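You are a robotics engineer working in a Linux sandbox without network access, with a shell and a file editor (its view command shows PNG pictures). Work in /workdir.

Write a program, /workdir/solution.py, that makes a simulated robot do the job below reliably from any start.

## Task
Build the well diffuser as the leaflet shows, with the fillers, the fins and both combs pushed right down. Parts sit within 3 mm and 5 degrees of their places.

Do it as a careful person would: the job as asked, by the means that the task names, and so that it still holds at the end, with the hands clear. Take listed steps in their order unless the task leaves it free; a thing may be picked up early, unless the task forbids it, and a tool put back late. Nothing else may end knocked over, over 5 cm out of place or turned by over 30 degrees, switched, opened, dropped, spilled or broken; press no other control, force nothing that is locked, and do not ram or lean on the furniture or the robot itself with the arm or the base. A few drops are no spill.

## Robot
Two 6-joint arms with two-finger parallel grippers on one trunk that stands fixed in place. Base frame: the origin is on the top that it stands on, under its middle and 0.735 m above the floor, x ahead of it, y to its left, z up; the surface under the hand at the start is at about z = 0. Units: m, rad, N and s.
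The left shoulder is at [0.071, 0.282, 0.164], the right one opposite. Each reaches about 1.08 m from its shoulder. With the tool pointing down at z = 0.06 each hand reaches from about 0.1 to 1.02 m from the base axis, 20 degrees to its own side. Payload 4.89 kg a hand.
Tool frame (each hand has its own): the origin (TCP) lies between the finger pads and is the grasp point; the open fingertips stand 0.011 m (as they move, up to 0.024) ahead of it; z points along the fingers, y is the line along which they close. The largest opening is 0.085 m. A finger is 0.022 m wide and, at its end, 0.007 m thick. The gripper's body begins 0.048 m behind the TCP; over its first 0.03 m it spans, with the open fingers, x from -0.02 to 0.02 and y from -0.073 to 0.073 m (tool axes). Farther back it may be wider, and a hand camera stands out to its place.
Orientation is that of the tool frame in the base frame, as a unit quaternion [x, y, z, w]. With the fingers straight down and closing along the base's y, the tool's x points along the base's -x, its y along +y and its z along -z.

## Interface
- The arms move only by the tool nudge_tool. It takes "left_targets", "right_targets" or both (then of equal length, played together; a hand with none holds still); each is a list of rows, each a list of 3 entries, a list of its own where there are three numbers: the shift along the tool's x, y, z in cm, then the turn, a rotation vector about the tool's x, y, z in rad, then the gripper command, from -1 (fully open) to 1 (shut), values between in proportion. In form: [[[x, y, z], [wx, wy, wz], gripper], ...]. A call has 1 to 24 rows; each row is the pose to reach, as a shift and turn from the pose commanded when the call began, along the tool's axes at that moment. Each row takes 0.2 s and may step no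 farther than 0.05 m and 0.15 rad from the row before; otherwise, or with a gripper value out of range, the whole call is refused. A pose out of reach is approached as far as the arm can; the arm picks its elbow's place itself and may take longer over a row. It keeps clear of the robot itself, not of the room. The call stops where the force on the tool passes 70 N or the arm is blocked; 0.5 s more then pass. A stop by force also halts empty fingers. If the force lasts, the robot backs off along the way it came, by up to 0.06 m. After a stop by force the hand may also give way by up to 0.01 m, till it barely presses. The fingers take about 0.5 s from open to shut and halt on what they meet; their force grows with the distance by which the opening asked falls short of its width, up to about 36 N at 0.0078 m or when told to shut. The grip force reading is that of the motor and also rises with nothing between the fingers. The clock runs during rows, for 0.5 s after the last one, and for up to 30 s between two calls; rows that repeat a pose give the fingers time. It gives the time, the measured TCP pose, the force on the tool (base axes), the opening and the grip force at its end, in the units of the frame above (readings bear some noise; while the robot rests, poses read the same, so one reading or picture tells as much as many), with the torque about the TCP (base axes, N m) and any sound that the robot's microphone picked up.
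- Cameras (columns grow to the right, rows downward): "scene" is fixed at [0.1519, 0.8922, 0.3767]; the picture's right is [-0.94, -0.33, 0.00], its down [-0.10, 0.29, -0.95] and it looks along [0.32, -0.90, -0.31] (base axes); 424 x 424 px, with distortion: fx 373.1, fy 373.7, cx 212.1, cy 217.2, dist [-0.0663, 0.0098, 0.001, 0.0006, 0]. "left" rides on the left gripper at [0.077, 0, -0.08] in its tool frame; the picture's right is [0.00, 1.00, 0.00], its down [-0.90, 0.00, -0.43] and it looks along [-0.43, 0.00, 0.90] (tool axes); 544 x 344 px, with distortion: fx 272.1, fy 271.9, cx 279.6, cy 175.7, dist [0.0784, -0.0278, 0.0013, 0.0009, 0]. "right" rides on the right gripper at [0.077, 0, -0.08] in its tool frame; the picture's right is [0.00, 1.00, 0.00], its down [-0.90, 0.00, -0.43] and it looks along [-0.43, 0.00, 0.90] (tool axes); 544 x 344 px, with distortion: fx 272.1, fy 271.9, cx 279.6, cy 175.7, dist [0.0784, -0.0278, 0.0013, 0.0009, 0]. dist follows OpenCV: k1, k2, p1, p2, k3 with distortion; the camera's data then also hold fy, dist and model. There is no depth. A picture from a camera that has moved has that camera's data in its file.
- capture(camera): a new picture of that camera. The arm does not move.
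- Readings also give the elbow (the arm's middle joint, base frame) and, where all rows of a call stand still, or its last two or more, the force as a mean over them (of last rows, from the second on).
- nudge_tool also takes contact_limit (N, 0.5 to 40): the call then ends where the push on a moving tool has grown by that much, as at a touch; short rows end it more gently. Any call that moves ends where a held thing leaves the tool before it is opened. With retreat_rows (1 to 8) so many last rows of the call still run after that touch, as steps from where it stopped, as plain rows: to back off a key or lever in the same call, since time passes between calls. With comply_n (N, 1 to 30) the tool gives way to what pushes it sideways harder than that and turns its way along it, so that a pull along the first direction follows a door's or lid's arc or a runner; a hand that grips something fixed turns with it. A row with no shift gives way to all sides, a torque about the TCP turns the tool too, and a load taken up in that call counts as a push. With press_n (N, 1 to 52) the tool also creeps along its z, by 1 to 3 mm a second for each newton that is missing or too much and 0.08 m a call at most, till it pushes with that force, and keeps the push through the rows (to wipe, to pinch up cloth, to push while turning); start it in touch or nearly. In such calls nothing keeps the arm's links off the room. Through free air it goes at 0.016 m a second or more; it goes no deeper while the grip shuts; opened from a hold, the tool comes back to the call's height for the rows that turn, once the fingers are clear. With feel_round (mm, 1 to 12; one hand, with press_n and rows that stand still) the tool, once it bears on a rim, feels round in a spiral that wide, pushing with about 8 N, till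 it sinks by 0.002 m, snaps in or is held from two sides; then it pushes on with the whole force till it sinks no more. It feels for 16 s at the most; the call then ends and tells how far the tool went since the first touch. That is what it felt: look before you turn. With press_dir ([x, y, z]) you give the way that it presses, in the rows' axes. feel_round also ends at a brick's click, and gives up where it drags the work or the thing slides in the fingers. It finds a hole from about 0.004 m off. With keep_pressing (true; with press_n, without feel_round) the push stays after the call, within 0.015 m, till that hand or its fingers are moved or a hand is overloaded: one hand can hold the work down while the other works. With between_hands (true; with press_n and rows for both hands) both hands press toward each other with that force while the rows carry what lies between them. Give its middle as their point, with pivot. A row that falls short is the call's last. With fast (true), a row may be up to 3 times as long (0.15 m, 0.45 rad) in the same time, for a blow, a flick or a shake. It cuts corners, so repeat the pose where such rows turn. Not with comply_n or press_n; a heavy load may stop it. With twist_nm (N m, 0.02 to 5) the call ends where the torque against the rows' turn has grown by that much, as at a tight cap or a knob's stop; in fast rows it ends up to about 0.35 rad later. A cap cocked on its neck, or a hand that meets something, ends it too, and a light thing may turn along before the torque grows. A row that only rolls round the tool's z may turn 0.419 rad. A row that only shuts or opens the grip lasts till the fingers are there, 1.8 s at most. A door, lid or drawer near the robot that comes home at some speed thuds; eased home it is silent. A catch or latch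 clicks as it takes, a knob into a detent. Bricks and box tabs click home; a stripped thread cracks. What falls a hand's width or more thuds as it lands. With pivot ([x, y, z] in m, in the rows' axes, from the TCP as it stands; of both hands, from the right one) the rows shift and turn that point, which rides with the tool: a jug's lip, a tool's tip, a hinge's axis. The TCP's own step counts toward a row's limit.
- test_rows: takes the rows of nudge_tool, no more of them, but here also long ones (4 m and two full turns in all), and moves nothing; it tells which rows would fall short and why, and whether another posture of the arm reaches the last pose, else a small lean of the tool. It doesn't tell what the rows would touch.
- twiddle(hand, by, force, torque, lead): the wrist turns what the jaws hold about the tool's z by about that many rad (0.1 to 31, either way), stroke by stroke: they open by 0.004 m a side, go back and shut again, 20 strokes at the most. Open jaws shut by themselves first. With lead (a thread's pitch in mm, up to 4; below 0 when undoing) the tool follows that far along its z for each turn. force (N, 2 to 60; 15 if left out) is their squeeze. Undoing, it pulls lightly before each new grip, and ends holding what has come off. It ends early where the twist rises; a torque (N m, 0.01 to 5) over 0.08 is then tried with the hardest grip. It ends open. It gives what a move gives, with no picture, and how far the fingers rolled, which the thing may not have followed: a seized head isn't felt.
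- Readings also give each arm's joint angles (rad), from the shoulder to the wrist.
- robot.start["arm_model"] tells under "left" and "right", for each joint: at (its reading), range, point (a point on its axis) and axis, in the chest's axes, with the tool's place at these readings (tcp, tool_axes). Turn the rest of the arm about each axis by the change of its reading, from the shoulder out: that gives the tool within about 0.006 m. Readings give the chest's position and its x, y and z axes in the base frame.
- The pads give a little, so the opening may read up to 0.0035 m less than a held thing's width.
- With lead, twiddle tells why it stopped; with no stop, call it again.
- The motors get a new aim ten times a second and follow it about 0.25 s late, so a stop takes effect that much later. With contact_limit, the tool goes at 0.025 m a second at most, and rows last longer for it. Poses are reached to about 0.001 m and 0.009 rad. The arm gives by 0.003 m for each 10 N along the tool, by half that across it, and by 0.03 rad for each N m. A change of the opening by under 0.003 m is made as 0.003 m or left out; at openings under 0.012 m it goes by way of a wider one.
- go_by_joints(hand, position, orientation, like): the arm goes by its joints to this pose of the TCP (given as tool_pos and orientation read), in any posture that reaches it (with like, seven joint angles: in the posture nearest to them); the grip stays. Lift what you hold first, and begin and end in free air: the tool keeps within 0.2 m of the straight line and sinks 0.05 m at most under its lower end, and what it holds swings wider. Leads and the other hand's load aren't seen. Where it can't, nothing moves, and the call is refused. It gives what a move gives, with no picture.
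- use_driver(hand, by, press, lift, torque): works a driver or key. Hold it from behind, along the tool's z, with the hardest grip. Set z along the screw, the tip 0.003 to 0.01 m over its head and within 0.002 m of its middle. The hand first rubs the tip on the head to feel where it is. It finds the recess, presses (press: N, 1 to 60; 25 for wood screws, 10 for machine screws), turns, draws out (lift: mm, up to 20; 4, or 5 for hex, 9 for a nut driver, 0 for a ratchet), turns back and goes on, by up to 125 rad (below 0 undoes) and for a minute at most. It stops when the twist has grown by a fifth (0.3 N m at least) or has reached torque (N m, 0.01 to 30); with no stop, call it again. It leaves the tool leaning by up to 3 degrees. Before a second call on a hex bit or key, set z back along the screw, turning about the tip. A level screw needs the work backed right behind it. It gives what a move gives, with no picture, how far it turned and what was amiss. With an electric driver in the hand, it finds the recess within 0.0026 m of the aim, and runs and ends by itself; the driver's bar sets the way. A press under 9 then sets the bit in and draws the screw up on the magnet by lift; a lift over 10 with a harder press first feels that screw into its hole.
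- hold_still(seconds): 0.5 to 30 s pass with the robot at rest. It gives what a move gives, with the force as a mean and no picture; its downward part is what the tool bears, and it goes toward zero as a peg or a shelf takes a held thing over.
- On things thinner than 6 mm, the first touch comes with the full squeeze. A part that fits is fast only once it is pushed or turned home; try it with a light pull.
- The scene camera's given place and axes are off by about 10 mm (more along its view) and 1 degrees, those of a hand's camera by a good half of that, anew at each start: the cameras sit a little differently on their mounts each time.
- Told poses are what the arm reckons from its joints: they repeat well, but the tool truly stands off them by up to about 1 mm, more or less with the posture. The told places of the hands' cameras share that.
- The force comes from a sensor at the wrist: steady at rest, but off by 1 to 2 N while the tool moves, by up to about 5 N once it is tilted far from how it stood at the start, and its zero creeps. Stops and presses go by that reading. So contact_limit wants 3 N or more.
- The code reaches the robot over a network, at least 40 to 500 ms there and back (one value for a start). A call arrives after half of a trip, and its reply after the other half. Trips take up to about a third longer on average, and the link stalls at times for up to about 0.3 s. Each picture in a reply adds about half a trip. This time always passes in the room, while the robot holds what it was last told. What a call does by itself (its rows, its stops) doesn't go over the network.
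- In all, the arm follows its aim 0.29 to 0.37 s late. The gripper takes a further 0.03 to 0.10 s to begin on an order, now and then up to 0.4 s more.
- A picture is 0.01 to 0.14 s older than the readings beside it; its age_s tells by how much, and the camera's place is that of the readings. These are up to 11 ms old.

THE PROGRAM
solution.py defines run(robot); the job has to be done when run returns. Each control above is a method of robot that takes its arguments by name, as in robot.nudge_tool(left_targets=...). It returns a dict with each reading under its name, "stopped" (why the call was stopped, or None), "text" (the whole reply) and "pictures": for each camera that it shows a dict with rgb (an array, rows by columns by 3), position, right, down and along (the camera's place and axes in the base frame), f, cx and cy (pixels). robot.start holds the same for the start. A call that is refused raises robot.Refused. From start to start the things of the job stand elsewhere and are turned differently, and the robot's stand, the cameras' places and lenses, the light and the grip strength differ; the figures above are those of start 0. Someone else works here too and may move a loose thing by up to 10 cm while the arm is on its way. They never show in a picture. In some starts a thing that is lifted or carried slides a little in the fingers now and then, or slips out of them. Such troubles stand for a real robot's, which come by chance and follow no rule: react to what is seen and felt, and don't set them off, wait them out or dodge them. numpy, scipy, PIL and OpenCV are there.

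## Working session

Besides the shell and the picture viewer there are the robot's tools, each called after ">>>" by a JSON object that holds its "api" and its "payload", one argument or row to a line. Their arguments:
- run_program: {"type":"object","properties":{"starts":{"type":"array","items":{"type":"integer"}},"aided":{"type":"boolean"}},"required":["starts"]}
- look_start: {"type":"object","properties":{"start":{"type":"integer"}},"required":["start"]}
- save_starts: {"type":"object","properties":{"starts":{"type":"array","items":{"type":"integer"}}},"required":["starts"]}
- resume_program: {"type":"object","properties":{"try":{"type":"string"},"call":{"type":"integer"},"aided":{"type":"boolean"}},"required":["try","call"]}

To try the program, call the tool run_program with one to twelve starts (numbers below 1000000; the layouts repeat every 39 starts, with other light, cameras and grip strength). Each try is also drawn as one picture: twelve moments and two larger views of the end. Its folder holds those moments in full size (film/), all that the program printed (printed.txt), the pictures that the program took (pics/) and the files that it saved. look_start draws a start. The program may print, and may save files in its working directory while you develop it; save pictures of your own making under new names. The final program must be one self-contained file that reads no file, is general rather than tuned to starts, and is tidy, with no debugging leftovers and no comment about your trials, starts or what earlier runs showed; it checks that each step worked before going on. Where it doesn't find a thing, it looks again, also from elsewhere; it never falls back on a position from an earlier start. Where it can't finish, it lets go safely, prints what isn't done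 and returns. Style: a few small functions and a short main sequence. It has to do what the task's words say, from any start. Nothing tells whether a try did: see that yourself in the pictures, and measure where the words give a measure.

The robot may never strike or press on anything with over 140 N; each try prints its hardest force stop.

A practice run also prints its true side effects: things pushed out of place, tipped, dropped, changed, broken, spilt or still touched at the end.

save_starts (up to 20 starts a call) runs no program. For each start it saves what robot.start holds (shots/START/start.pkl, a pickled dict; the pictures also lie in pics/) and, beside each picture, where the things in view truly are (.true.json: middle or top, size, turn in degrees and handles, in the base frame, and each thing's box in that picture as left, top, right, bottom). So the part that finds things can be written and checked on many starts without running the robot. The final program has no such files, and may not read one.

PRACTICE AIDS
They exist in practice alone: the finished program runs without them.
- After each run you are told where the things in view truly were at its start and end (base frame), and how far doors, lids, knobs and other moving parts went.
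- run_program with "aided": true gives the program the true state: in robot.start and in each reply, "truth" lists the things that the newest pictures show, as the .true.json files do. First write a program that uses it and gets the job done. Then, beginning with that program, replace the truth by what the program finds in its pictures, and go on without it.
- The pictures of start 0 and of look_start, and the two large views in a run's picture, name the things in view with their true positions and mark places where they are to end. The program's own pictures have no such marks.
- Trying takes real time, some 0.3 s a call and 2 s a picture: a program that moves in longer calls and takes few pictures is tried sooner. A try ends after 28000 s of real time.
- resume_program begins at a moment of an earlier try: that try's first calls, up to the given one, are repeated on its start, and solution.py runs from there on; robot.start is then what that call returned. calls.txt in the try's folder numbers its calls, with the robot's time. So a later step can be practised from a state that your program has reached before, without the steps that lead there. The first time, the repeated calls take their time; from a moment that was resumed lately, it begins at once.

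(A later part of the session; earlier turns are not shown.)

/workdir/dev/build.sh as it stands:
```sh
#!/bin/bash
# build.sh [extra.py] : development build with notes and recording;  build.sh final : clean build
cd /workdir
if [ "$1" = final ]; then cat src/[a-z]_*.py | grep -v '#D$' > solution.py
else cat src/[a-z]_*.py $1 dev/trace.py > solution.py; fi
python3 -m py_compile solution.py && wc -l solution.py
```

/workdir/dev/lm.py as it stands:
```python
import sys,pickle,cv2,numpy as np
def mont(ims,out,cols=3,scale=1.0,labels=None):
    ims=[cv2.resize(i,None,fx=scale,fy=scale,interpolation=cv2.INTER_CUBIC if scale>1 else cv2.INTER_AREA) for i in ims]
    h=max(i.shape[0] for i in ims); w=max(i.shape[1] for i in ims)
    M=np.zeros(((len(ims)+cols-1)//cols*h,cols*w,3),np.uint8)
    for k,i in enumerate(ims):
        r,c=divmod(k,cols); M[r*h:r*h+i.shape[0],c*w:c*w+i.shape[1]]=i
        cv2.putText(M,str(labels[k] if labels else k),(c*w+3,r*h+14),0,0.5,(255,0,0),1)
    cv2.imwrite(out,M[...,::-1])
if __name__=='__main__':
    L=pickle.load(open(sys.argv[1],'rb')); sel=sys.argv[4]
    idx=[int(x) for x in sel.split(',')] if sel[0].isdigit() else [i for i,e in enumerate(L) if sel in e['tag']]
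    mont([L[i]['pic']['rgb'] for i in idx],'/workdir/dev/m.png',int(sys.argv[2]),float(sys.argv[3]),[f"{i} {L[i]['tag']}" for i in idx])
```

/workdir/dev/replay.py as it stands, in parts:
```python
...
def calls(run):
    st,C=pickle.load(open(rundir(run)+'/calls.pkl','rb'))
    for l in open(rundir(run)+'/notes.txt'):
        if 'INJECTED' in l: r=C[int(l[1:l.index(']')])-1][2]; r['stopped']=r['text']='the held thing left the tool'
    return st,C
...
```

>>> {"api": "resume_program", "payload": {
  "try": "058_start121",
  "call": 797,
  "aided": true
}}

```text
start 121: the program ran to its end; ended at 1356 s after 198 calls; force stops 0; side effects: well comb2 is still touched; picture: runs/069_start121/film.png
truly, at the start (base frame, m): grooved backboard middle [0.214, 0.017, 0.016], turned -168.0 degrees; low well filler middle [0.099, -0.13, 0.012], turned -85.0 degrees; middling well filler middle [0.012, -0.281, 0.018], turned 101.0 degrees; middling well filler middle [0.347, -0.199, 0.018], turned 72.0 degrees; high well filler middle [0.316, -0.318, 0.024], turned -97.0 degrees; plywood fin middle [0.332, 0.414, 0.045], turned -4.0 degrees; plywood fin middle [0.33, 0.386, 0.045], turned -4.0 degrees; plywood fin middle [0.328, 0.358, 0.045], turned -4.0 degrees; plywood fin middle [0.326, 0.33, 0.045], turned -4.0 degrees; plywood fin middle [0.324, 0.303, 0.045], turned -4.0 degrees; plywood fin middle [0.322, 0.275, 0.045], turned -4.0 degrees; plywood fin middle [0.32, 0.247, 0.045], turned -4.0 degrees; plywood fin middle [0.318, 0.219, 0.045], turned -4.0 degrees; walnut comb middle [0.364, -0.398, 0.04], turned -13.0 degrees; walnut comb middle [0.356, -0.434, 0.04], turned -13.0 degrees; leaflet middle [0.55, -0.078, 0.133], turned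 -98.0 degrees
truly, at the end (base frame, m): grooved backboard middle [0.213, 0.02, 0.016], turned -168.0 degrees; low well filler middle [0.113, -0.001, 0.03], turned 12.0 degrees; low well filler middle [0.313, 0.04, 0.03], turned -168.0 degrees; middling well filler middle [0.246, 0.027, 0.036], turned -168.0 degrees; middling well filler middle [0.18, 0.013, 0.036], turned -168.0 degrees; high well filler middle [0.213, 0.02, 0.042], turned 12.0 degrees; plywood fin middle [0.33, 0.044, 0.045], turned -78.0 degrees; plywood fin middle [0.296, 0.037, 0.045], turned -78.0 degrees; plywood fin middle [0.263, 0.03, 0.045], turned -78.0 degrees; plywood fin middle [0.23, 0.023, 0.045], turned -78.0 degrees; plywood fin middle [0.197, 0.016, 0.045], turned -78.0 degrees; plywood fin middle [0.163, 0.01, 0.045], turned -78.0 degrees; plywood fin middle [0.13, 0.003, 0.045], turned -78.0 degrees; plywood fin middle [0.097, -0.004, 0.045], turned -78.0 degrees; walnut comb middle [0.224, -0.033, 0.05], turned 12.0 degrees; walnut comb middle [0.202, 0.072, 0.12], turned 12.0 degrees
(0, 0, 0) end ['-2.5'] True 3 [' [  0.4   0.2 -27. ] [ 0.3 -0.6  0.5] 0.00976']  comb [(0, 0), (27, 0)] fins z 00000000 tilt 00000000
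      down comb [(0, 0), (15, 0)] fins z 00000000 tilt 00000000      up comb [(0, 0), (71, 0)] fins z 00000000 tilt 00000000
(0, 0, 0) end ['-0.1'] True 3 [' [ -0.4  -0.8 -26.8] [-0.1  1.2 -0.4] 0.00206']  comb [(0, 0), (27, 0)] fins z 00000000 tilt 00000000
      down comb [(0, 0), (15, 0)] fins z 00000000 tilt 11000111      up comb [(0, 0), (70, 0)] fins z 00000000 tilt 00000000
(-1.2, -1, 8) end ['2.78e-14'] True 3 [' [  0.4  -0.3 -26. ] [ 0.2 -0.7  0.1] -0.0343']  comb [(0, 0), (26, 0)] fins z 00000000 tilt 00000000
      down comb [(0, 0), (15, 0)] fins z 00000000 tilt 00000000      up comb [(0, 0), (70, 0)] fins z 00000000 tilt 00000000
(1.2, 1, 8) end ['0'] True 3 [' [ -0.4   0.1 -27.2] [-0.8  2.6  0.1] -0.00131']  comb [(0, 0), (27, 0)] fins z 10000000 tilt 11111111
      down comb [(0, 0), (15, 0)] fins z 00000000 tilt 11111111      up comb [(0, 0), (70, 0)] fins z 00000000 tilt 00001100
(0, 1.3, -8) end ['-0.1'] True 3 [' [ -0.6   0.2 -26.5] [-0.2  1.2  0.3] 0.00154']  comb [(0, 0), (26, 0)] fins z 00000000 tilt 00000000
      down comb [(0, 0), (15, 0)] fins z 00000000 tilt 00000000      up comb [(0, 0), (69, 0)] fins z 00000000 tilt 00000000
(0, -1.3, -8) end ['-0.1'] True 3 [' [  0.1  -0.7 -26.2] [ 1.4 -1.7  0. ] 0.0745']  comb [(0, 1), (26, 0)] fins z 00000000 tilt 00000000
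      down comb [(0, 0), (15, 0)] fins z 00000000 tilt 11100000      up comb [(0, 0), (70, 0)] fins z 00000000 tilt 00000000
(2, 0, 0) end ['0'] True 3 [' [ -0.6  -0.4 -26.3] [ 1.8 -0.6  0.1] -0.0843']  comb [(0, 0), (26, 0)] fins z 00000000 tilt 11111111
      down comb [(0, 0), (16, 0)] fins z 00000000 tilt 11111111      up comb [(0, 0), (70, 0)] fins z 00000000 tilt 11111111
(-2, 0, 0) end ['0.1'] True 3 [' [  0.1  -0.9 -26.2] [-0.3  1.2  0.2] 0.0237']  comb [(0, 0), (26, 0)] fins z 00000000 tilt 00000000
      down comb [(0, 0), (15, 0)] fins z 00000000 tilt 00000000      up comb [(0, 0), (70, 0)] fins z 00000000 tilt 00000000
(0, 0, 0) end ['-0.1'] True 3 [' [ -0.3  -0.9 -26.5] [-0.5  0.6 -0.2] -0.0433']  comb [(0, 0), (26, 0)] fins z 00000000 tilt 00000000
      down comb [(0, 0), (15, 0)] fins z 00000000 tilt 00000000      up comb [(0, 0), (70, 0)] fins z 00000000 tilt 00000000
```

```bash
cd /workdir; dev/build.sh
```

```text
1695 solution.py
```

>>> {"api": "run_program", "payload": {
  "starts": [137,145,146,147,148,149,150,151,152,153,154,155]
}}

```text
start 137: the program ran to its end; ended at 857 s after 660 calls; force stops 0; side effects: none; picture: runs/070_start137/film.png
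truly, at the start (base frame, m): grooved backboard middle [0.312, 0.107, 0.016], turned -3.0 degrees; low well filler middle [0.263, -0.057, 0.012], turned 33.0 degrees; low well filler middle [0.301, -0.157, 0.012], turned -90.0 degrees; middling well filler middle [0.145, -0.161, 0.018], turned -77.0 degrees; middling well filler middle [0.427, -0.12, 0.018], turned -75.0 degrees; high well filler middle [0.421, -0.231, 0.024], turned 131.0 degrees; plywood fin middle [0.29, 0.48, 0.045], turned 21.0 degrees; plywood fin middle [0.3, 0.454, 0.045], turned 21.0 degrees; plywood fin middle [0.309, 0.428, 0.045], turned 21.0 degrees; plywood fin middle [0.319, 0.402, 0.045], turned 21.0 degrees; plywood fin middle [0.329, 0.375, 0.045], turned 21.0 degrees; plywood fin middle [0.339, 0.349, 0.045], turned 21.0 degrees; plywood fin middle [0.349, 0.323, 0.045], turned 21.0 degrees; plywood fin middle [0.359, 0.297, 0.045], turned 21.0 degrees; walnut comb middle [0.294, -0.331, 0.04], turned 1.0 degrees; walnut comb middle [0.295, -0.367, 0.04], turned 1.0 degrees
truly, at the end (base frame, m): grooved backboard middle [0.312, 0.111, 0.016], turned -3.0 degrees; low well filler middle [0.414, 0.106, 0.03], turned -3.0 degrees; low well filler middle [0.21, 0.115, 0.03], turned -2.0 degrees; middling well filler middle [0.278, 0.113, 0.036], turned -2.0 degrees; middling well filler middle [0.346, 0.11, 0.036], turned -2.0 degrees; high well filler middle [0.312, 0.111, 0.042], turned 178.0 degrees; plywood fin middle [0.193, 0.117, 0.045], turned -92.0 degrees; plywood fin middle [0.227, 0.115, 0.045], turned -92.0 degrees; plywood fin middle [0.261, 0.114, 0.045], turned -92.0 degrees; plywood fin middle [0.295, 0.112, 0.045], turned -92.0 degrees; plywood fin middle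 [0.329, 0.111, 0.045], turned -92.0 degrees; plywood fin middle [0.363, 0.109, 0.045], turned -92.0 degrees; plywood fin middle [0.397, 0.108, 0.045], turned -92.0 degrees; plywood fin middle [0.431, 0.106, 0.045], turned -92.0 degrees; walnut comb middle [0.314, 0.165, 0.05], turned 178.0 degrees; walnut comb middle [0.31, 0.057, 0.05], turned 177.0 degrees

start 145: the program ran to its end; ended at 1056 s after 730 calls; force stops 0; side effects: none; picture: runs/070_start145/film.png
truly, at the start (base frame, m): grooved backboard middle [0.268, 0.141, 0.016], turned 8.0 degrees; low well filler middle [0.343, -0.028, 0.012], turned -62.0 degrees; middling well filler middle [0.444, -0.11, 0.018], turned -98.0 degrees; high well filler middle [0.409, -0.242, 0.024], turned -82.0 degrees; plywood fin middle [0.473, 0.515, 0.045], turned -9.0 degrees; plywood fin middle [0.469, 0.487, 0.045], turned -9.0 degrees; plywood fin middle [0.464, 0.46, 0.045], turned -9.0 degrees; plywood fin middle [0.459, 0.432, 0.045], turned -9.0 degrees; plywood fin middle [0.455, 0.404, 0.045], turned -9.0 degrees; plywood fin middle [0.45, 0.377, 0.045], turned -9.0 degrees; plywood fin middle [0.446, 0.349, 0.045], turned -9.0 degrees; plywood fin middle [0.441, 0.322, 0.045], turned -9.0 degrees; walnut comb middle [0.302, -0.32, 0.04], turned -9.0 degrees; walnut comb middle [0.297, -0.356, 0.04], turned -9.0 degrees; leaflet middle [0.618, 0.068, 0.133], turned -93.0 degrees; four-inch tile block middle [0.536, 0.717, 0.051], turned -91.0 degrees
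truly, at the end (base frame, m): grooved backboard middle [0.267, 0.145, 0.016], turned 8.0 degrees; low well filler middle [0.166, 0.13, 0.03], turned -172.0 degrees; low well filler middle [0.368, 0.159, 0.03], turned -172.0 degrees; middling well filler middle [0.301, 0.149, 0.036], turned 8.0 degrees; middling well filler middle [0.233, 0.14, 0.036], turned 8.0 degrees; high well filler middle [0.267, 0.144, 0.042], turned 8.0 degrees; plywood fin middle [0.385, 0.161, 0.045], turned -82.0 degrees; plywood fin middle [0.351, 0.156, 0.045], turned -82.0 degrees; plywood fin middle [0.317, 0.152, 0.045], turned -82.0 degrees; plywood fin middle [0.284, 0.147, 0.045], turned -82.0 degrees; plywood fin middle [0.25, 0.143, 0.045], turned -82.0 degrees; plywood fin middle [0.216, 0.138, 0.045], turned -82.0 degrees; plywood fin middle [0.183, 0.133, 0.045], turned -82.0 degrees; plywood fin middle [0.149, 0.128, 0.045], turned -82.0 degrees; walnut comb middle [0.274, 0.091, 0.05], turned 8.0 degrees; walnut comb middle [0.259, 0.198, 0.05], turned -172.0 degrees

start 146: the program ran to its end; ended at 1156 s after 682 calls; force stops 0; side effects: none; picture: runs/070_start146/film.png
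truly, at the start (base frame, m): grooved backboard middle [0.222, 0.041, 0.016], turned 138.0 degrees; low well filler middle [0.218, -0.139, 0.012], turned -91.0 degrees; low well filler middle [0.241, -0.233, 0.012], turned -120.0 degrees; middling well filler middle [0.118, -0.258, 0.018], turned -127.0 degrees; middling well filler middle [0.385, -0.162, 0.018], turned -105.0 degrees; high well filler middle [0.364, -0.235, 0.024], turned -88.0 degrees; plywood fin middle [0.412, 0.415, 0.045], turned -29.0 degrees; plywood fin middle [0.398, 0.391, 0.045], turned -29.0 degrees; plywood fin middle [0.384, 0.366, 0.045], turned -29.0 degrees; plywood fin middle [0.371, 0.342, 0.045], turned -29.0 degrees; plywood fin middle [0.357, 0.317, 0.045], turned -29.0 degrees; plywood fin middle [0.343, 0.293, 0.045], turned -29.0 degrees; plywood fin middle [0.33, 0.268, 0.045], turned -29.0 degrees; plywood fin middle [0.316, 0.244, 0.045], turned -29.0 degrees; walnut comb middle [0.336, -0.349, 0.04], turned -17.0 degrees; walnut comb middle [0.325, -0.384, 0.04], turned -17.0 degrees
truly, at the end (base frame, m): grooved backboard middle [0.224, 0.042, 0.016], turned 138.0 degrees; low well filler middle [0.3, -0.026, 0.03], turned 138.0 degrees; low well filler middle [0.149, 0.111, 0.03], turned -42.0 degrees; middling well filler middle [0.199, 0.065, 0.036], turned 138.0 degrees; middling well filler middle [0.25, 0.02, 0.036], turned -42.0 degrees; high well filler middle [0.225, 0.042, 0.042], turned -42.0 degrees; plywood fin middle [0.136, 0.122, 0.045], turned -132.0 degrees; plywood fin middle [0.161, 0.099, 0.045], turned -132.0 degrees; plywood fin middle [0.187, 0.076, 0.045], turned -132.0 degrees; plywood fin middle [0.212, 0.054, 0.045], turned -132.0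 degrees; plywood fin middle [0.237, 0.031, 0.045], turned -132.0 degrees; plywood fin middle [0.262, 0.008, 0.045], turned -132.0 degrees; plywood fin middle [0.287, -0.015, 0.045], turned -132.0 degrees; plywood fin middle [0.313, -0.038, 0.045], turned -132.0 degrees; walnut comb middle [0.261, 0.082, 0.05], turned 138.0 degrees; walnut comb middle [0.188, 0.002, 0.05], turned -42.0 degrees

start 147: the program ran to its end; ended at 922 s after 683 calls; force stops 0; side effects: none; picture: runs/070_start147/film.png
truly, at the start (base frame, m): grooved backboard middle [0.213, 0.116, 0.016], turned -90.0 degrees; low well filler middle [0.411, 0.013, 0.012], turned -90.0 degrees; low well filler middle [0.188, -0.07, 0.012], turned -109.0 degrees; middling well filler middle [0.273, -0.232, 0.018], turned -86.0 degrees; middling well filler middle [0.458, -0.067, 0.018], turned -82.0 degrees; high well filler middle [0.424, -0.218, 0.024], turned -128.0 degrees; plywood fin middle [0.418, 0.421, 0.045], turned -8.0 degrees; plywood fin middle [0.414, 0.393, 0.045], turned -8.0 degrees; plywood fin middle [0.41, 0.365, 0.045], turned -8.0 degrees; plywood fin middle [0.406, 0.338, 0.045], turned -8.0 degrees; plywood fin middle [0.402, 0.31, 0.045], turned -8.0 degrees; plywood fin middle [0.398, 0.282, 0.045], turned -8.0 degrees; plywood fin middle [0.394, 0.254, 0.045], turned -8.0 degrees; plywood fin middle [0.39, 0.227, 0.045], turned -8.0 degrees; walnut comb middle [0.424, -0.329, 0.04], turned 19.0 degrees; walnut comb middle [0.436, -0.363, 0.04], turned 19.0 degrees
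truly, at the end (base frame, m): grooved backboard middle [0.207, 0.116, 0.016], turned -90.0 degrees; low well filler middle [0.208, 0.218, 0.03], turned -90.0 degrees; low well filler middle [0.206, 0.014, 0.03], turned -90.0 degrees; middling well filler middle [0.208, 0.151, 0.036], turned -91.0 degrees; middling well filler middle [0.207, 0.083, 0.036], turned -91.0 degrees; high well filler middle [0.207, 0.116, 0.042], turned -91.0 degrees; plywood fin middle [0.208, 0.236, 0.045], turned -1.0 degrees; plywood fin middle [0.208, 0.202, 0.045], turned -1.0 degrees; plywood fin middle [0.208, 0.168, 0.045], turned -1.0 degrees; plywood fin middle [0.207, 0.134, 0.045], turned -1.0 degrees; plywood fin middle [0.207, 0.1, 0.045], turned -1.0 degrees; plywood fin middle [0.207, 0.066, 0.045], turned -1.0 degrees; plywood fin middle [0.206, 0.032, 0.045], turned -1.0 degrees; plywood fin middle [0.206, -0.002, 0.045], turned -1.0 degrees; walnut comb middle [0.261, 0.116, 0.05], turned 89.0 degrees; walnut comb middle [0.153, 0.117, 0.05], turned 89.0 degrees

start 148: the program ran to its end; ended at 919 s after 661 calls; force stops 0; side effects: none; picture: runs/070_start148/film.png
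truly, at the start (base frame, m): grooved backboard middle [0.314, 0.114, 0.016], turned -152.0 degrees; low well filler middle [0.217, -0.08, 0.012], turned -76.0 degrees; low well filler middle [0.344, -0.14, 0.012], turned -89.0 degrees; middling well filler middle [0.214, -0.231, 0.018], turned -84.0 degrees; middling well filler middle [0.441, -0.064, 0.018], turned -81.0 degrees; high well filler middle [0.521, -0.198, 0.024], turned -96.0 degrees; plywood fin middle [0.342, 0.512, 0.045], turned -4.0 degrees; plywood fin middle [0.34, 0.484, 0.045], turned -4.0 degrees; plywood fin middle [0.339, 0.456, 0.045], turned -4.0 degrees; plywood fin middle [0.337, 0.428, 0.045], turned -4.0 degrees; plywood fin middle [0.335, 0.4, 0.045], turned -4.0 degrees; plywood fin middle [0.333, 0.372, 0.045], turned -4.0 degrees; plywood fin middle [0.331, 0.344, 0.045], turned -4.0 degrees; walnut comb middle [0.294, -0.304, 0.04], turned -2.0 degrees; walnut comb middle [0.293, -0.34, 0.04], turned -2.0 degrees; two-inch tile block middle [0.385, 0.813, 0.025], turned -97.0 degrees
truly, at the end (base frame, m): grooved backboard middle [0.313, 0.117, 0.016], turned -152.0 degrees; low well filler middle [0.223, 0.069, 0.03], turned 28.0 degrees; low well filler middle [0.403, 0.164, 0.03], turned 28.0 degrees; middling well filler middle [0.343, 0.133, 0.036], turned 28.0 degrees; middling well filler middle [0.283, 0.101, 0.036], turned 28.0 degrees; high well filler middle [0.313, 0.117, 0.042], turned 28.0 degrees; plywood fin middle [0.418, 0.173, 0.045], turned -62.0 degrees; plywood fin middle [0.388, 0.157, 0.045], turned -62.0 degrees; plywood fin middle [0.358, 0.141, 0.045], turned -62.0 degrees; plywood fin middle [0.328, 0.125, 0.045], turned -62.0 degrees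; plywood fin middle [0.298, 0.109, 0.045], turned -62.0 degrees; plywood fin middle [0.268, 0.093, 0.045], turned -62.0 degrees; plywood fin middle [0.238, 0.077, 0.045], turned -62.0 degrees; plywood fin middle [0.208, 0.062, 0.045], turned -62.0 degrees; walnut comb middle [0.339, 0.07, 0.05], turned 28.0 degrees; walnut comb middle [0.288, 0.165, 0.05], turned -152.0 degrees

start 149: the program ran to its end; ended at 1078 s after 744 calls; force stops 0; side effects: none; picture: runs/070_start149/film.png
truly, at the start (base frame, m): grooved backboard middle [0.371, 0.025, 0.016], turned 28.0 degrees; low well filler middle [0.233, -0.202, 0.012], turned -97.0 degrees; middling well filler middle [0.371, -0.259, 0.018], turned -95.0 degrees; middling well filler middle [0.479, -0.158, 0.018], turned -99.0 degrees; high well filler middle [0.508, -0.241, 0.024], turned -76.0 degrees; plywood fin middle [0.258, 0.449, 0.045], turned 28.0 degrees; plywood fin middle [0.271, 0.424, 0.045], turned 28.0 degrees; plywood fin middle [0.284, 0.4, 0.045], turned 28.0 degrees; plywood fin middle [0.298, 0.375, 0.045], turned 28.0 degrees; plywood fin middle [0.311, 0.35, 0.045], turned 28.0 degrees; plywood fin middle [0.324, 0.325, 0.045], turned 28.0 degrees; plywood fin middle [0.337, 0.301, 0.045], turned 28.0 degrees; plywood fin middle [0.35, 0.276, 0.045], turned 28.0 degrees; walnut comb middle [0.417, -0.359, 0.04], turned 3.0 degrees; walnut comb middle [0.418, -0.395, 0.04], turned 3.0 degrees; leaflet middle [0.67, 0.021, 0.133], turned -96.0 degrees
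truly, at the end (base frame, m): grooved backboard middle [0.371, 0.026, 0.016], turned 27.0 degrees; low well filler middle [0.28, -0.021, 0.03], turned 27.0 degrees; low well filler middle [0.461, 0.072, 0.03], turned 27.0 degrees; middling well filler middle [0.401, 0.041, 0.036], turned 27.0 degrees; middling well filler middle [0.34, 0.01, 0.036], turned 27.0 degrees; high well filler middle [0.371, 0.025, 0.042], turned 27.0 degrees; plywood fin middle [0.476, 0.081, 0.045], turned 117.0 degrees; plywood fin middle [0.446, 0.065, 0.045], turned 117.0 degrees; plywood fin middle [0.416, 0.049, 0.045], turned -63.0 degrees; plywood fin middle [0.386, 0.034, 0.045], turned -63.0 degrees; plywood fin middle [0.356, 0.018, 0.045], turned -63.0 degrees; plywood fin middle [0.326, 0.002, 0.045], turned -63.0 degrees; plywood fin middle [0.295, -0.013, 0.045], turned -63.0 degrees; plywood fin middle [0.265, -0.029, 0.045], turned -63.0 degrees; walnut comb middle [0.395, -0.022, 0.05], turned 27.0 degrees; walnut comb middle [0.346, 0.074, 0.05], turned 27.0 degrees

start 150: the program ran to its end; ended at 975 s after 650 calls; force stops 0; side effects: none; picture: runs/070_start150/film.png
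truly, at the start (base frame, m): grooved backboard middle [0.351, 0.073, 0.016], turned 176.0 degrees; low well filler middle [0.237, -0.134, 0.012], turned -104.0 degrees; low well filler middle [0.196, -0.21, 0.012], turned -95.0 degrees; middling well filler middle [0.263, -0.274, 0.018], turned -95.0 degrees; middling well filler middle [0.408, -0.075, 0.018], turned -105.0 degrees; high well filler middle [0.488, -0.189, 0.024], turned 119.0 degrees; plywood fin middle [0.363, 0.4, 0.045], turned -20.0 degrees; plywood fin middle [0.353, 0.374, 0.045], turned -20.0 degrees; plywood fin middle [0.344, 0.348, 0.045], turned -20.0 degrees; plywood fin middle [0.335, 0.321, 0.045], turned -20.0 degrees; plywood fin middle [0.325, 0.295, 0.045], turned -20.0 degrees; plywood fin middle [0.316, 0.268, 0.045], turned -20.0 degrees; plywood fin middle [0.306, 0.242, 0.045], turned -20.0 degrees; plywood fin middle [0.297, 0.216, 0.045], turned -20.0 degrees; walnut comb middle [0.397, -0.379, 0.04], turned 19.0 degrees; walnut comb middle [0.409, -0.413, 0.04], turned 19.0 degrees
truly, at the end (base frame, m): grooved backboard middle [0.352, 0.075, 0.016], turned 176.0 degrees; low well filler middle [0.454, 0.067, 0.03], turned -4.0 degrees; low well filler middle [0.25, 0.083, 0.03], turned -4.0 degrees; middling well filler middle [0.318, 0.078, 0.036], turned -4.0 degrees; middling well filler middle [0.386, 0.073, 0.036], turned -5.0 degrees; high well filler middle [0.352, 0.075, 0.042], turned 176.0 degrees; plywood fin middle [0.234, 0.085, 0.045], turned -94.0 degrees; plywood fin middle [0.267, 0.082, 0.045], turned -94.0 degrees; plywood fin middle [0.301, 0.08, 0.045], turned -94.0 degrees; plywood fin middle [0.335, 0.077, 0.045], turned -94.0 degrees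; plywood fin middle [0.369, 0.074, 0.045], turned -94.0 degrees; plywood fin middle [0.403, 0.072, 0.045], turned -94.0 degrees; plywood fin middle [0.437, 0.069, 0.045], turned -94.0 degrees; plywood fin middle [0.471, 0.067, 0.045], turned -94.0 degrees; walnut comb middle [0.356, 0.129, 0.05], turned -4.0 degrees; walnut comb middle [0.348, 0.022, 0.05], turned -4.0 degrees

start 151: the program ran to its end; ended at 1062 s after 738 calls; force stops 0; side effects: none; picture: runs/070_start151/film.png
truly, at the start (base frame, m): grooved backboard middle [0.309, 0.103, 0.016], turned 0.0 degrees; low well filler middle [0.225, -0.036, 0.012], turned 124.0 degrees; low well filler middle [0.216, -0.116, 0.012], turned -102.0 degrees; middling well filler middle [0.312, -0.224, 0.018], turned -92.0 degrees; middling well filler middle [0.377, -0.117, 0.018], turned -75.0 degrees; high well filler middle [0.44, -0.219, 0.024], turned -107.0 degrees; plywood fin middle [0.371, 0.46, 0.045], turned -25.0 degrees; plywood fin middle [0.359, 0.434, 0.045], turned -25.0 degrees; plywood fin middle [0.347, 0.409, 0.045], turned -25.0 degrees; plywood fin middle [0.335, 0.384, 0.045], turned -25.0 degrees; plywood fin middle [0.323, 0.358, 0.045], turned -25.0 degrees; plywood fin middle [0.311, 0.333, 0.045], turned -25.0 degrees; plywood fin middle [0.3, 0.308, 0.045], turned -25.0 degrees; plywood fin middle [0.288, 0.282, 0.045], turned -25.0 degrees; walnut comb middle [0.294, -0.306, 0.04], turned -15.0 degrees; walnut comb middle [0.285, -0.34, 0.04], turned -15.0 degrees
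truly, at the end (base frame, m): grooved backboard middle [0.31, 0.103, 0.016], turned 0.0 degrees; low well filler middle [0.208, 0.102, 0.03], turned 0.0 degrees; low well filler middle [0.412, 0.103, 0.03], turned 0.0 degrees; middling well filler middle [0.344, 0.103, 0.036], turned 0.0 degrees; middling well filler middle [0.276, 0.103, 0.036], turned 0.0 degrees; high well filler middle [0.31, 0.103, 0.042], turned 0.0 degrees; plywood fin middle [0.429, 0.104, 0.045], turned -90.0 degrees; plywood fin middle [0.395, 0.103, 0.045], turned -90.0 degrees; plywood fin middle [0.361, 0.103, 0.045], turned -90.0 degrees; plywood fin middle [0.327, 0.103, 0.045], turned -90.0 degrees; plywood fin middle [0.293, 0.103, 0.045], turned -90.0 degrees; plywood fin middle [0.259, 0.103, 0.045], turned -90.0 degrees; plywood fin middle [0.225, 0.102, 0.045], turned -90.0 degrees; plywood fin middle [0.191, 0.102, 0.045], turned -90.0 degrees; walnut comb middle [0.311, 0.049, 0.05], turned -180.0 degrees; walnut comb middle [0.31, 0.157, 0.05], turned 0.0 degrees

start 152: the program ran to its end; ended at 692 s after 498 calls; force stops 0; side effects: well fin4 is still touched; picture: runs/070_start152/film.png
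truly, at the start (base frame, m): grooved backboard middle [0.206, 0.041, 0.016], turned -94.0 degrees; low well filler middle [0.201, -0.145, 0.012], turned -89.0 degrees; low well filler middle [0.158, -0.201, 0.012], turned -96.0 degrees; middling well filler middle [0.19, -0.276, 0.018], turned -92.0 degrees; middling well filler middle [0.421, -0.152, 0.018], turned -114.0 degrees; high well filler middle [0.315, -0.286, 0.024], turned -80.0 degrees; plywood fin middle [0.299, 0.431, 0.045], turned -29.0 degrees; plywood fin middle [0.286, 0.406, 0.045], turned -29.0 degrees; plywood fin middle [0.272, 0.382, 0.045], turned -29.0 degrees; plywood fin middle [0.258, 0.357, 0.045], turned -29.0 degrees; plywood fin middle [0.244, 0.333, 0.045], turned -29.0 degrees; plywood fin middle [0.231, 0.308, 0.045], turned -29.0 degrees; plywood fin middle [0.217, 0.284, 0.045], turned -29.0 degrees; plywood fin middle [0.203, 0.26, 0.045], turned -29.0 degrees; walnut comb middle [0.367, -0.342, 0.04], turned 1.0 degrees; walnut comb middle [0.367, -0.378, 0.04], turned 1.0 degrees
truly, at the end (base frame, m): grooved backboard middle [0.201, 0.041, 0.016], turned -94.0 degrees; low well filler middle [0.209, 0.143, 0.03], turned -95.0 degrees; middling well filler middle [0.204, 0.075, 0.036], turned -94.0 degrees; high well filler middle [0.202, 0.042, 0.042], turned -94.0 degrees; plywood fin middle [0.302, 0.429, 0.045], turned -29.0 degrees; plywood fin middle [0.288, 0.405, 0.045], turned -29.0 degrees; plywood fin middle [0.275, 0.381, 0.045], turned -29.0 degrees; plywood fin middle [0.262, 0.357, 0.05], turned -29.0 degrees; plywood fin middle [0.2, 0.024, 0.045], turned 176.0 degrees; plywood fin middle [0.197, -0.009, 0.045], turned 176.0 degrees; plywood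 fin middle [0.195, -0.044, 0.045], turned 176.0 degrees; plywood fin middle [0.193, -0.077, 0.045], turned 176.0 degrees; leaflet middle [0.453, -0.995, 0.133], turned -97.0 degrees; four-inch tile block middle [0.448, 0.747, 0.051], turned -89.0 degrees; three-inch tile block middle [0.357, 0.677, 0.038], turned -101.0 degrees; four-inch tile block middle [0.436, 0.667, 0.051], turned -91.0 degrees
Not finished: the left arm cannot make room. Still to go in: fin, fin, fin, fin, comb, comb

start 153: the program ran to its end; ended at 1253 s after 875 calls; force stops 0; side effects: none; picture: runs/070_start153/film.png
truly, at the start (base frame, m): grooved backboard middle [0.343, 0.027, 0.016], turned -75.0 degrees; low well filler middle [0.167, -0.047, 0.012], turned 82.0 degrees; low well filler middle [0.158, -0.207, 0.012], turned -71.0 degrees; middling well filler middle [0.193, -0.275, 0.018], turned -94.0 degrees; middling well filler middle [0.403, -0.165, 0.018], turned -90.0 degrees; high well filler middle [0.4, -0.222, 0.024], turned -86.0 degrees; plywood fin middle [0.346, 0.461, 0.045], turned -12.0 degrees; plywood fin middle [0.339, 0.434, 0.045], turned -12.0 degrees; plywood fin middle [0.333, 0.407, 0.045], turned -12.0 degrees; plywood fin middle [0.327, 0.379, 0.045], turned -12.0 degrees; plywood fin middle [0.321, 0.352, 0.045], turned -12.0 degrees; plywood fin middle [0.315, 0.325, 0.045], turned -12.0 degrees; plywood fin middle [0.309, 0.297, 0.045], turned -12.0 degrees; plywood fin middle [0.303, 0.27, 0.045], turned -12.0 degrees; walnut comb middle [0.341, -0.386, 0.04], turned -33.0 degrees; walnut comb middle [0.321, -0.416, 0.04], turned -33.0 degrees
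truly, at the end (base frame, m): grooved backboard middle [0.34, 0.027, 0.016], turned -75.0 degrees; low well filler middle [0.366, -0.072, 0.03], turned 105.0 degrees; low well filler middle [0.315, 0.125, 0.03], turned -75.0 degrees; middling well filler middle [0.332, 0.06, 0.036], turned -75.0 degrees; middling well filler middle [0.349, -0.006, 0.036], turned 105.0 degrees; high well filler middle [0.34, 0.026, 0.042], turned -75.0 degrees; plywood fin middle [0.31, 0.142, 0.045], turned 15.0 degrees; plywood fin middle [0.319, 0.109, 0.045], turned 15.0 degrees; plywood fin middle [0.327, 0.076, 0.045], turned 15.0 degrees; plywood fin middle [0.336, 0.043, 0.045], turned 15.0 degrees; plywood fin middle [0.345, 0.01, 0.045], turned 15.0 degrees; plywood fin middle [0.353, -0.023, 0.045], turned 15.0 degrees; plywood fin middle [0.362, -0.056, 0.045], turned 15.0 degrees; plywood fin middle [0.37, -0.088, 0.045], turned -165.0 degrees; walnut comb middle [0.392, 0.04, 0.05], turned 105.0 degrees; walnut comb middle [0.288, 0.013, 0.05], turned 105.0 degrees

start 154: the program ran to its end; ended at 989 s after 656 calls; force stops 0; side effects: none; picture: runs/070_start154/film.png
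truly, at the start (base frame, m): grooved backboard middle [0.221, 0.021, 0.016], turned 170.0 degrees; low well filler middle [0.237, -0.126, 0.012], turned -78.0 degrees; low well filler middle [0.249, -0.21, 0.012], turned -71.0 degrees; middling well filler middle [0.066, -0.244, 0.018], turned -63.0 degrees; middling well filler middle [0.475, -0.22, 0.018], turned -81.0 degrees; high well filler middle [0.314, -0.297, 0.024], turned -96.0 degrees; plywood fin middle [0.289, 0.425, 0.045], turned 3.0 degrees; plywood fin middle [0.291, 0.397, 0.045], turned 3.0 degrees; plywood fin middle [0.293, 0.369, 0.045], turned 3.0 degrees; plywood fin middle [0.294, 0.341, 0.045], turned 3.0 degrees; plywood fin middle [0.296, 0.313, 0.045], turned 3.0 degrees; plywood fin middle [0.298, 0.285, 0.045], turned 3.0 degrees; plywood fin middle [0.299, 0.257, 0.045], turned 3.0 degrees; plywood fin middle [0.301, 0.229, 0.045], turned 3.0 degrees; walnut comb middle [0.34, -0.362, 0.04], turned 1.0 degrees; walnut comb middle [0.341, -0.398, 0.04], turned 1.0 degrees
truly, at the end (base frame, m): grooved backboard middle [0.221, 0.024, 0.016], turned 171.0 degrees; low well filler middle [0.321, 0.007, 0.03], turned -9.0 degrees; low well filler middle [0.12, 0.04, 0.03], turned -9.0 degrees; middling well filler middle [0.254, 0.018, 0.036], turned -9.0 degrees; middling well filler middle [0.187, 0.029, 0.036], turned -9.0 degrees; high well filler middle [0.221, 0.024, 0.042], turned -9.0 degrees; plywood fin middle [0.103, 0.043, 0.045], turned -99.0 degrees; plywood fin middle [0.137, 0.038, 0.045], turned -99.0 degrees; plywood fin middle [0.17, 0.032, 0.045], turned -99.0 degrees; plywood fin middle [0.204, 0.027, 0.045], turned -99.0 degrees; plywood fin middle [0.237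, 0.021, 0.045], turned -99.0 degrees; plywood fin middle [0.271, 0.016, 0.045], turned -99.0 degrees; plywood fin middle [0.304, 0.01, 0.045], turned -99.0 degrees; plywood fin middle [0.338, 0.005, 0.045], turned -99.0 degrees; walnut comb middle [0.229, 0.077, 0.05], turned 171.0 degrees; walnut comb middle [0.211, -0.03, 0.05], turned -9.0 degrees

start 155: the program ran to its end; ended at 1027 s after 758 calls; force stops 0; side effects: none; picture: runs/070_start155/film.png
truly, at the start (base frame, m): grooved backboard middle [0.279, 0.101, 0.016], turned -93.0 degrees; low well filler middle [0.289, -0.084, 0.012], turned -90.0 degrees; low well filler middle [0.169, -0.095, 0.012], turned -102.0 degrees; middling well filler middle [0.283, -0.22, 0.018], turned -95.0 degrees; middling well filler middle [0.432, -0.097, 0.018], turned -80.0 degrees; high well filler middle [0.43, -0.179, 0.024], turned -84.0 degrees; plywood fin middle [0.453, 0.509, 0.045], turned -34.0 degrees; plywood fin middle [0.437, 0.486, 0.045], turned -34.0 degrees; plywood fin middle [0.421, 0.463, 0.045], turned -34.0 degrees; plywood fin middle [0.406, 0.439, 0.045], turned -34.0 degrees; plywood fin middle [0.39, 0.416, 0.045], turned -34.0 degrees; plywood fin middle [0.375, 0.393, 0.045], turned -34.0 degrees; plywood fin middle [0.359, 0.37, 0.045], turned -34.0 degrees; plywood fin middle [0.344, 0.346, 0.045], turned -34.0 degrees; walnut comb middle [0.305, -0.287, 0.04], turned -10.0 degrees; walnut comb middle [0.299, -0.322, 0.04], turned -10.0 degrees
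truly, at the end (base frame, m): grooved backboard middle [0.274, 0.102, 0.016], turned -93.0 degrees; low well filler middle [0.269, 0.0, 0.03], turned -93.0 degrees; low well filler middle [0.279, 0.203, 0.03], turned -93.0 degrees; middling well filler middle [0.275, 0.135, 0.036], turned -93.0 degrees; middling well filler middle [0.272, 0.068, 0.036], turned -93.0 degrees; high well filler middle [0.273, 0.101, 0.042], turned -93.0 degrees; plywood fin middle [0.279, 0.22, 0.045], turned -3.0 degrees; plywood fin middle [0.278, 0.186, 0.045], turned -3.0 degrees; plywood fin middle [0.276, 0.152, 0.045], turned -3.0 degrees; plywood fin middle [0.274, 0.119, 0.045], turned -3.0 degrees; plywood fin middle [0.272, 0.085, 0.045], turned -3.0 degrees; plywood fin middle [0.271, 0.051, 0.045], turned -3.0 degrees; plywood fin middle [0.269, 0.017, 0.045], turned -3.0 degrees; plywood fin middle [0.267, -0.017, 0.045], turned -3.0 degrees; walnut comb middle [0.328, 0.099, 0.05], turned -93.0 degrees; walnut comb middle [0.219, 0.104, 0.05], turned 87.0 degrees
```

```bash
cd /workdir/dev; tail -32 ../runs/070_start152/notes.txt | cut -c1-200; python3 -c "
from replay import *
st,C=calls('070_start152')
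for i in range(462,499):
    n,kw,r=C[i-1]
    if n=='nudge_tool':
        s=list(kw)[0][:-8]; print(i,s,{k:v for k,v in kw.items() if 'targets' not in k},len(kw[s+'_targets']),np.array(r[s+'_tool_pos'])*1e3,r[s+'_ft_force'],r[s+'_grip_width'],r[s+'_joint angles'],(r['stopped'] or '')[:100])
    elif n=='test_rows': print(i,list(kw)[0][:1],r['text'][27:200] if isinstance(r,dict) else r)
    else: print(i,n)
"; python3 g.py 070 | cut -c1-220 | tail -50
```

```text
[426]   lowered True off [-0.317  0.615  0.179] [-1.7  0.1  0.5]
[428]   push 10.7 -> [-0.5 -0.1  0.2] [0.2 0.8 0.1]
[428]   pushed False off [-0.517  0.315 -0.021] [-0.5 -0.1  0.2]
[433] leans []
[433] board 0.82 outline 0 [-0.202 -0.211] -1.29
[438]   seated 1.63 [-1.4  2. ] fin 0.696 0.891
[438]   ends 0.86
[442] == fin left at [0.261 0.357 0.045] grip 0 [-0.016  0.     0.047] 1.22e-16
[451] part fin 0.699 0.851 [0.2 0.1 2.8] [2.2 0.2] -9.31
[451]   ends 0.932
[456]   pinch True [ 0.038 -0.286  0.597] [-0.3  0.2 -0.2]
[457] gripped 0.0041
[461] TEXT stopped in row 5 (left hand): the held thing left the tool; the commanded pose is now the measured one
[461] DROPPED fin [0.292 0.322 0.201]
[488]   stray? 0.492 0.0672 0 [0.259 0.358 0.045] [-0.045 -0.02   0.999]
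[488]   stray? 0.413 0.0229 0 [0.229 0.297 0.045] [ 0.318  0.946 -0.066]
[488]   stray? 0.892 0.0256 0 [0.231 0.299 0.016] [-0.125  0.992  0.002]
[488]   stray? 0.806 0.0811 0 [0.262 0.354 0.046] [-0.003  0.062 -0.998]
[488]   stray? 0.552 -0.00326 0 [0.229 0.299 0.028] [ 0.077  0.997 -0.026]
[488]   stray? 0.216 -0.0329 0 [0.217 0.278 0.011] [-0.451  0.863 -0.229]
[488]   stray? 0.556 0.00295 0 [0.24  0.316 0.014] [-0.125  0.992  0.002]
[488]   stray? 0.446 0.0249 0 [0.229 0.296 0.024] [-0.064  0.989 -0.13 ]
[488]   stray? 0.863 0.00129 0 [0.237 0.311 0.012] [-0.2    0.98   0.001]
[488]   stray? 0.614 0.0037 0 [0.224 0.303 0.023] [-0.018  1.     0.016]
[488]   stray? 0.909 0.026 0 [0.23  0.299 0.016] [-0.128  0.992  0.003]
[488]   stray? 0.916 0.0262 0 [0.231 0.299 0.016] [-0.13   0.991  0.003]
[488]   cuts [0.43, 0.38]
[488] stray 0.929 [0.231 0.299 0.016] [-0.13   0.991  0.003]
[490] move ended stopped in row 22 (left hand): the arm was blocked (upper arm on something outside); the commanded pose is now the measured one [0. 0. 0.]
[492] move ended stopped in row 4 (left hand): the arm was blocked (upper arm on something outside); the commanded pose is now the measured one [0. 0. 0.]
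[494] move ended stopped in row 3 (left hand): the arm was blocked (upper arm on something outside); the commanded pose is now the measured one [0. 0. 0.]
[496] move ended stopped in row 3 (left hand): the arm was blocked (upper arm on something outside); the commanded pose is now the measured one [ 0. -0.  0.]
462 left {} 2 [290.3 322.2 251.4] [0.1, 0.3, -1.1] 0.0 [-0.161, -0.723, 0.0, 2.267, 1.548, 1.573, 2.332] 
463 l 
464 left {} 21 [353.6 295.  331.9] [-0.3, 0.0, -1.6] 0.0161 [-0.044, -0.311, 0.0, 1.82, 1.222, 1.557, 0.038] 
465 left {} 5 [349.3 297.3 348. ] [0.4, 0.0, -2.1] 0.0161 [0.058, -0.267, 0.0, 1.751, 1.155, 1.686, -0.325] 
466 capture
467 l 
468 left {} 8 [306.6 258.1 230.6] [0.0, 0.2, -1.1] 0.0161 [0.044, -0.382, 0.0, 2.126, 1.45, 1.499, 0.234] 
469 capture
470 l 
471 left {} 10 [316.3 362.7 170.6] [-0.4, -0.1, -0.2] 0.0161 [-0.478, -0.52, 0.0, 2.361, 1.58, 1.426, 0.503] 
472 capture
473 l 
474 left {} 14 [304.5 381.6 178.8] [0.9, 0.0, 0.1] 0.0161 [-0.511, -0.819, 0.0, 2.494, 1.738, 1.491, -0.908] 
475 capture
476 l 
477 left {} 14 [283.8 274.  170.7] [1.2, -0.1, -1.3] 0.0161 [0.339, -0.473, 0.0, 2.393, 1.855, 1.868, -1.353] 
478 capture
479 l 
480 left {} 8 [289.7 322.8 197.8] [0.8, -0.6, -0.7] 0.0161 [-0.169, -0.719, 0.0, 2.403, 1.686, 1.569, -1.171] 
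481 capture
482 l 
483 left {} 10 [307.3 372.  209.4] [-0.1, 0.0, 0.1] 0.0161 [-0.564, -0.653, 0.0, 2.321, 1.471, 1.41, -2.478] 
484 capture
485 l 
486 left {} 21 [333.1 254.9 209.6] [1.1, 0.5, -0.3] 0.0161 [0.264, -0.511, 0.0, 2.358, 2.011, 1.761, 0.85] 
487 left {} 5 [265.9 274.7 209.7] [1.4, -0.7, -0.6] 0.0161 [0.312, -0.649, 0.0, 2.381, 1.777, 1.819, 1.405] 
488 capture
489 l 
490 left {} 22 [324.  777.4 414.6] [1.1, -3.5, -1.6] 0.0161 [-1.246, -0.154, 0.0, 1.545, 1.403, 1.564, 0.042] stopped in row 22 (left hand): the arm was blocked (upper arm on something outside); the commanded p
491 l 
492 left {} 4 [319.7 797.5 417.5] [1.4, -0.7, 0.2] 0.0161 [-1.269, -0.12, 0.0, 1.508, 1.401, 1.566, 0.021] stopped in row 4 (left hand): the arm was blocked (upper arm on something outside); the commanded po
493 l 
494 left {} 3 [315.3 814.5 421.2] [-0.4, 0.4, -0.9] 0.0161 [-1.286, -0.086, 0.0, 1.468, 1.391, 1.571, 0.014] stopped in row 3 (left hand): the arm was blocked (upper arm on something outside); the commanded po
495 l 
496 left {} 3 [312.7 824.3 420.7] [0.5, 0.0, -0.5] 0.0161 [-1.295, -0.063, 0.0, 1.443, 1.379, 1.573, 0.003] stopped in row 3 (left hand): the arm was blocked (upper arm on something outside); the commanded po
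497 l 
498 left {} 3 [311.9 827.1 420. ] [0.5, -0.4, 0.0] 0.0161 [-1.3, -0.058, 0.0, 1.44, 1.381, 1.573, 0.0] 
070_start137 takes 15 ends>=0.73 seat [2.1  1.2  0.9  0.81 0.9 ] board>=0.80 inhand  arms rrrrrllllllllrr 
070_start145 takes 17 ends>=0.78 seat [0.92 0.84 1.1  0.82 0.91] board>=0.62 inhand  arms lrrrrrllllllllrrr 
     [577] TEXT stopped in row 3 (right hand): the held thing left the tool; the commanded pose is now the measured one
     [577] DROPPED comb [ 0.302 -0.32 0.107]
     [603] stray 0.964 [ 0.304 -0.32 0.04 ] [-0. 0.002 1. ]
070_start146 takes 16 ends>=0.60 seat [0.78 0.81 1.9  0.83 0.94] board>=0.65 inhand  arms rrrrrrllllllllrr 
070_start147 takes 15 ends>=0.68 seat [1.19 1.3  1.8  0.79 0.87] board>=0.73 inhand  arms rlrrrllllllllrr 
070_start148 takes 15 ends>=0.62 seat [1.02 1.2  1.5  0.88 0.91] board>=0.68 inhand  arms rrrrrllllllllrr 
070_start149 takes 17 ends>=0.73 seat [1.35 2.2  1.6  0.8  0.94] board>=0.67 inhand  arms rrrrrllllllllllrr 
     [187] TEXT stopped in row 5 (left hand): the held thing left the tool; the commanded pose is now the measured one
     [187] DROPPED fin [0.33 0.243 0.196]
     [213] stray 0.875 [0.34 0.27 0.045] [0.001 0.003 1. ]
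070_start150 takes 15 ends>=0.68 seat [1.8  1.8  1.5  0.78 0.9 ] board>=0.81 inhand  arms rrrrrllllllllrr 
070_start151 takes 17 ends>=0.60 seat [0.73 0.75 1.3  0.78 0.86] board>=0.59 inhand  arms llrrrrlllllllllrl 
     [59] TEXT stopped in row 8 (left hand): the held thing left the tool; the commanded pose is now the measured one
     [59] DROPPED low filler [0.22 0.007 0.087]
     [85] stray 1.23 [ 0.226 -0.02 0.012] [-0. -0. 1.]
     [319] TEXT stopped in row 4 (left hand): the held thing left the tool; the commanded pose is now the measured one
     [319] DROPPED fin [0.304 0.316 0.196]
     [345] stray 0.894 [0.31 0.333 0.045] [ 0.001 -0.043 0.999]
070_start152 takes 11 ends>=0.66 seat [2.11 1.4  2.5  0.82 0.89] board>=0.77 inhand  arms rrrrrrlllll Not finished: the left arm cannot make room. Still to go in: fin, fin, fin, fin, comb, comb
     [97] felt False off [-0.6 0. -1.1] [1.9 0.3 0.6]
     [177] TEXT heard: thud
     [177] TEXT stopped in row 6 (right hand): the held thing left the tool; the commanded pose is now the measured one
     [177] DROPPED high filler [ 0.283 -0.179 0.164]
     [203] stray 1.19 [ 0.315 -0.217 0.015] [-0. 1. -0.]
     [461] TEXT stopped in row 5 (left hand): the held thing left the tool; the commanded pose is now the measured one
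     [461] DROPPED fin [0.292 0.322 0.201]
     [488] stray 0.929 [0.231 0.299 0.016] [-0.13 0.991 0.003]
     [490] move ended stopped in row 22 (left hand): the arm was blocked (upper arm on something outside); the commanded pose is now the measured
     [492] move ended stopped in row 4 (left hand): the arm was blocked (upper arm on something outside); the commanded pose is now the measured 
     [494] move ended stopped in row 3 (left hand): the arm was blocked (upper arm on something outside); the commanded pose is now the measured 
     [496] move ended stopped in row 3 (left hand): the arm was blocked (upper arm on something outside); the commanded pose is now the measured 
070_start153 takes 19 ends>=0.65 seat [0.72 0.76 1.   0.81 0.93] board>=0.66 inhand  arms rrrrrlrllllllllllrr 
     [107] pinch False [ 0.9 -0.1 -19. ] [ 0.1 -0.3 0.5]
     [126] TEXT stopped in row 3 (right hand): the held thing left the tool; the commanded pose is now the measured one
     [126] DROPPED middling filler [ 0.412 -0.136 0.064]
     [152] stray 1.19 [ 0.412 -0.135 0.018] [ 0. -0. 1.]
     [275] TEXT heard: thud
     [275] TEXT stopped in row 12 (left hand): the held thing left the tool; the commanded pose is now the measured one
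     [275] DROPPED fin [0.332 0.035 0.196]
     [301] stray 0.607 [0.347 0.087 0.048] [-0.003 0.719 0.695]
     [326] stray 0.607 [0.354 0.091 0.037] [0.001 0.074 0.997]
     [351] stray 0.517 [0.353 0.091 0.045] [-0.055 0.734 0.677]
     [387] stray 0.826 [0.346 0.09 0.045] [0.005 0.71 0.704]
070_start154 takes 15 ends>=0.56 seat [1.77 1.4  3.9  0.75 0.9 ] board>=0.73 inhand  arms rrrrrllllllllrr 
070_start155 takes 16 ends>=0.59 seat [1.43 1.3  1.2  0.82 0.9 ] board>=0.75 inhand  arms rrrrrlllllllllrr 
     [459] TEXT stopped in row 7 (left hand): the held thing left the tool; the commanded pose is now the measured one
     [459] DROPPED fin [0.377 0.386 0.196]
     [485] stray 1.09 [0.314 0.455 0.017] [-0.226 -0.973 -0.042]
```

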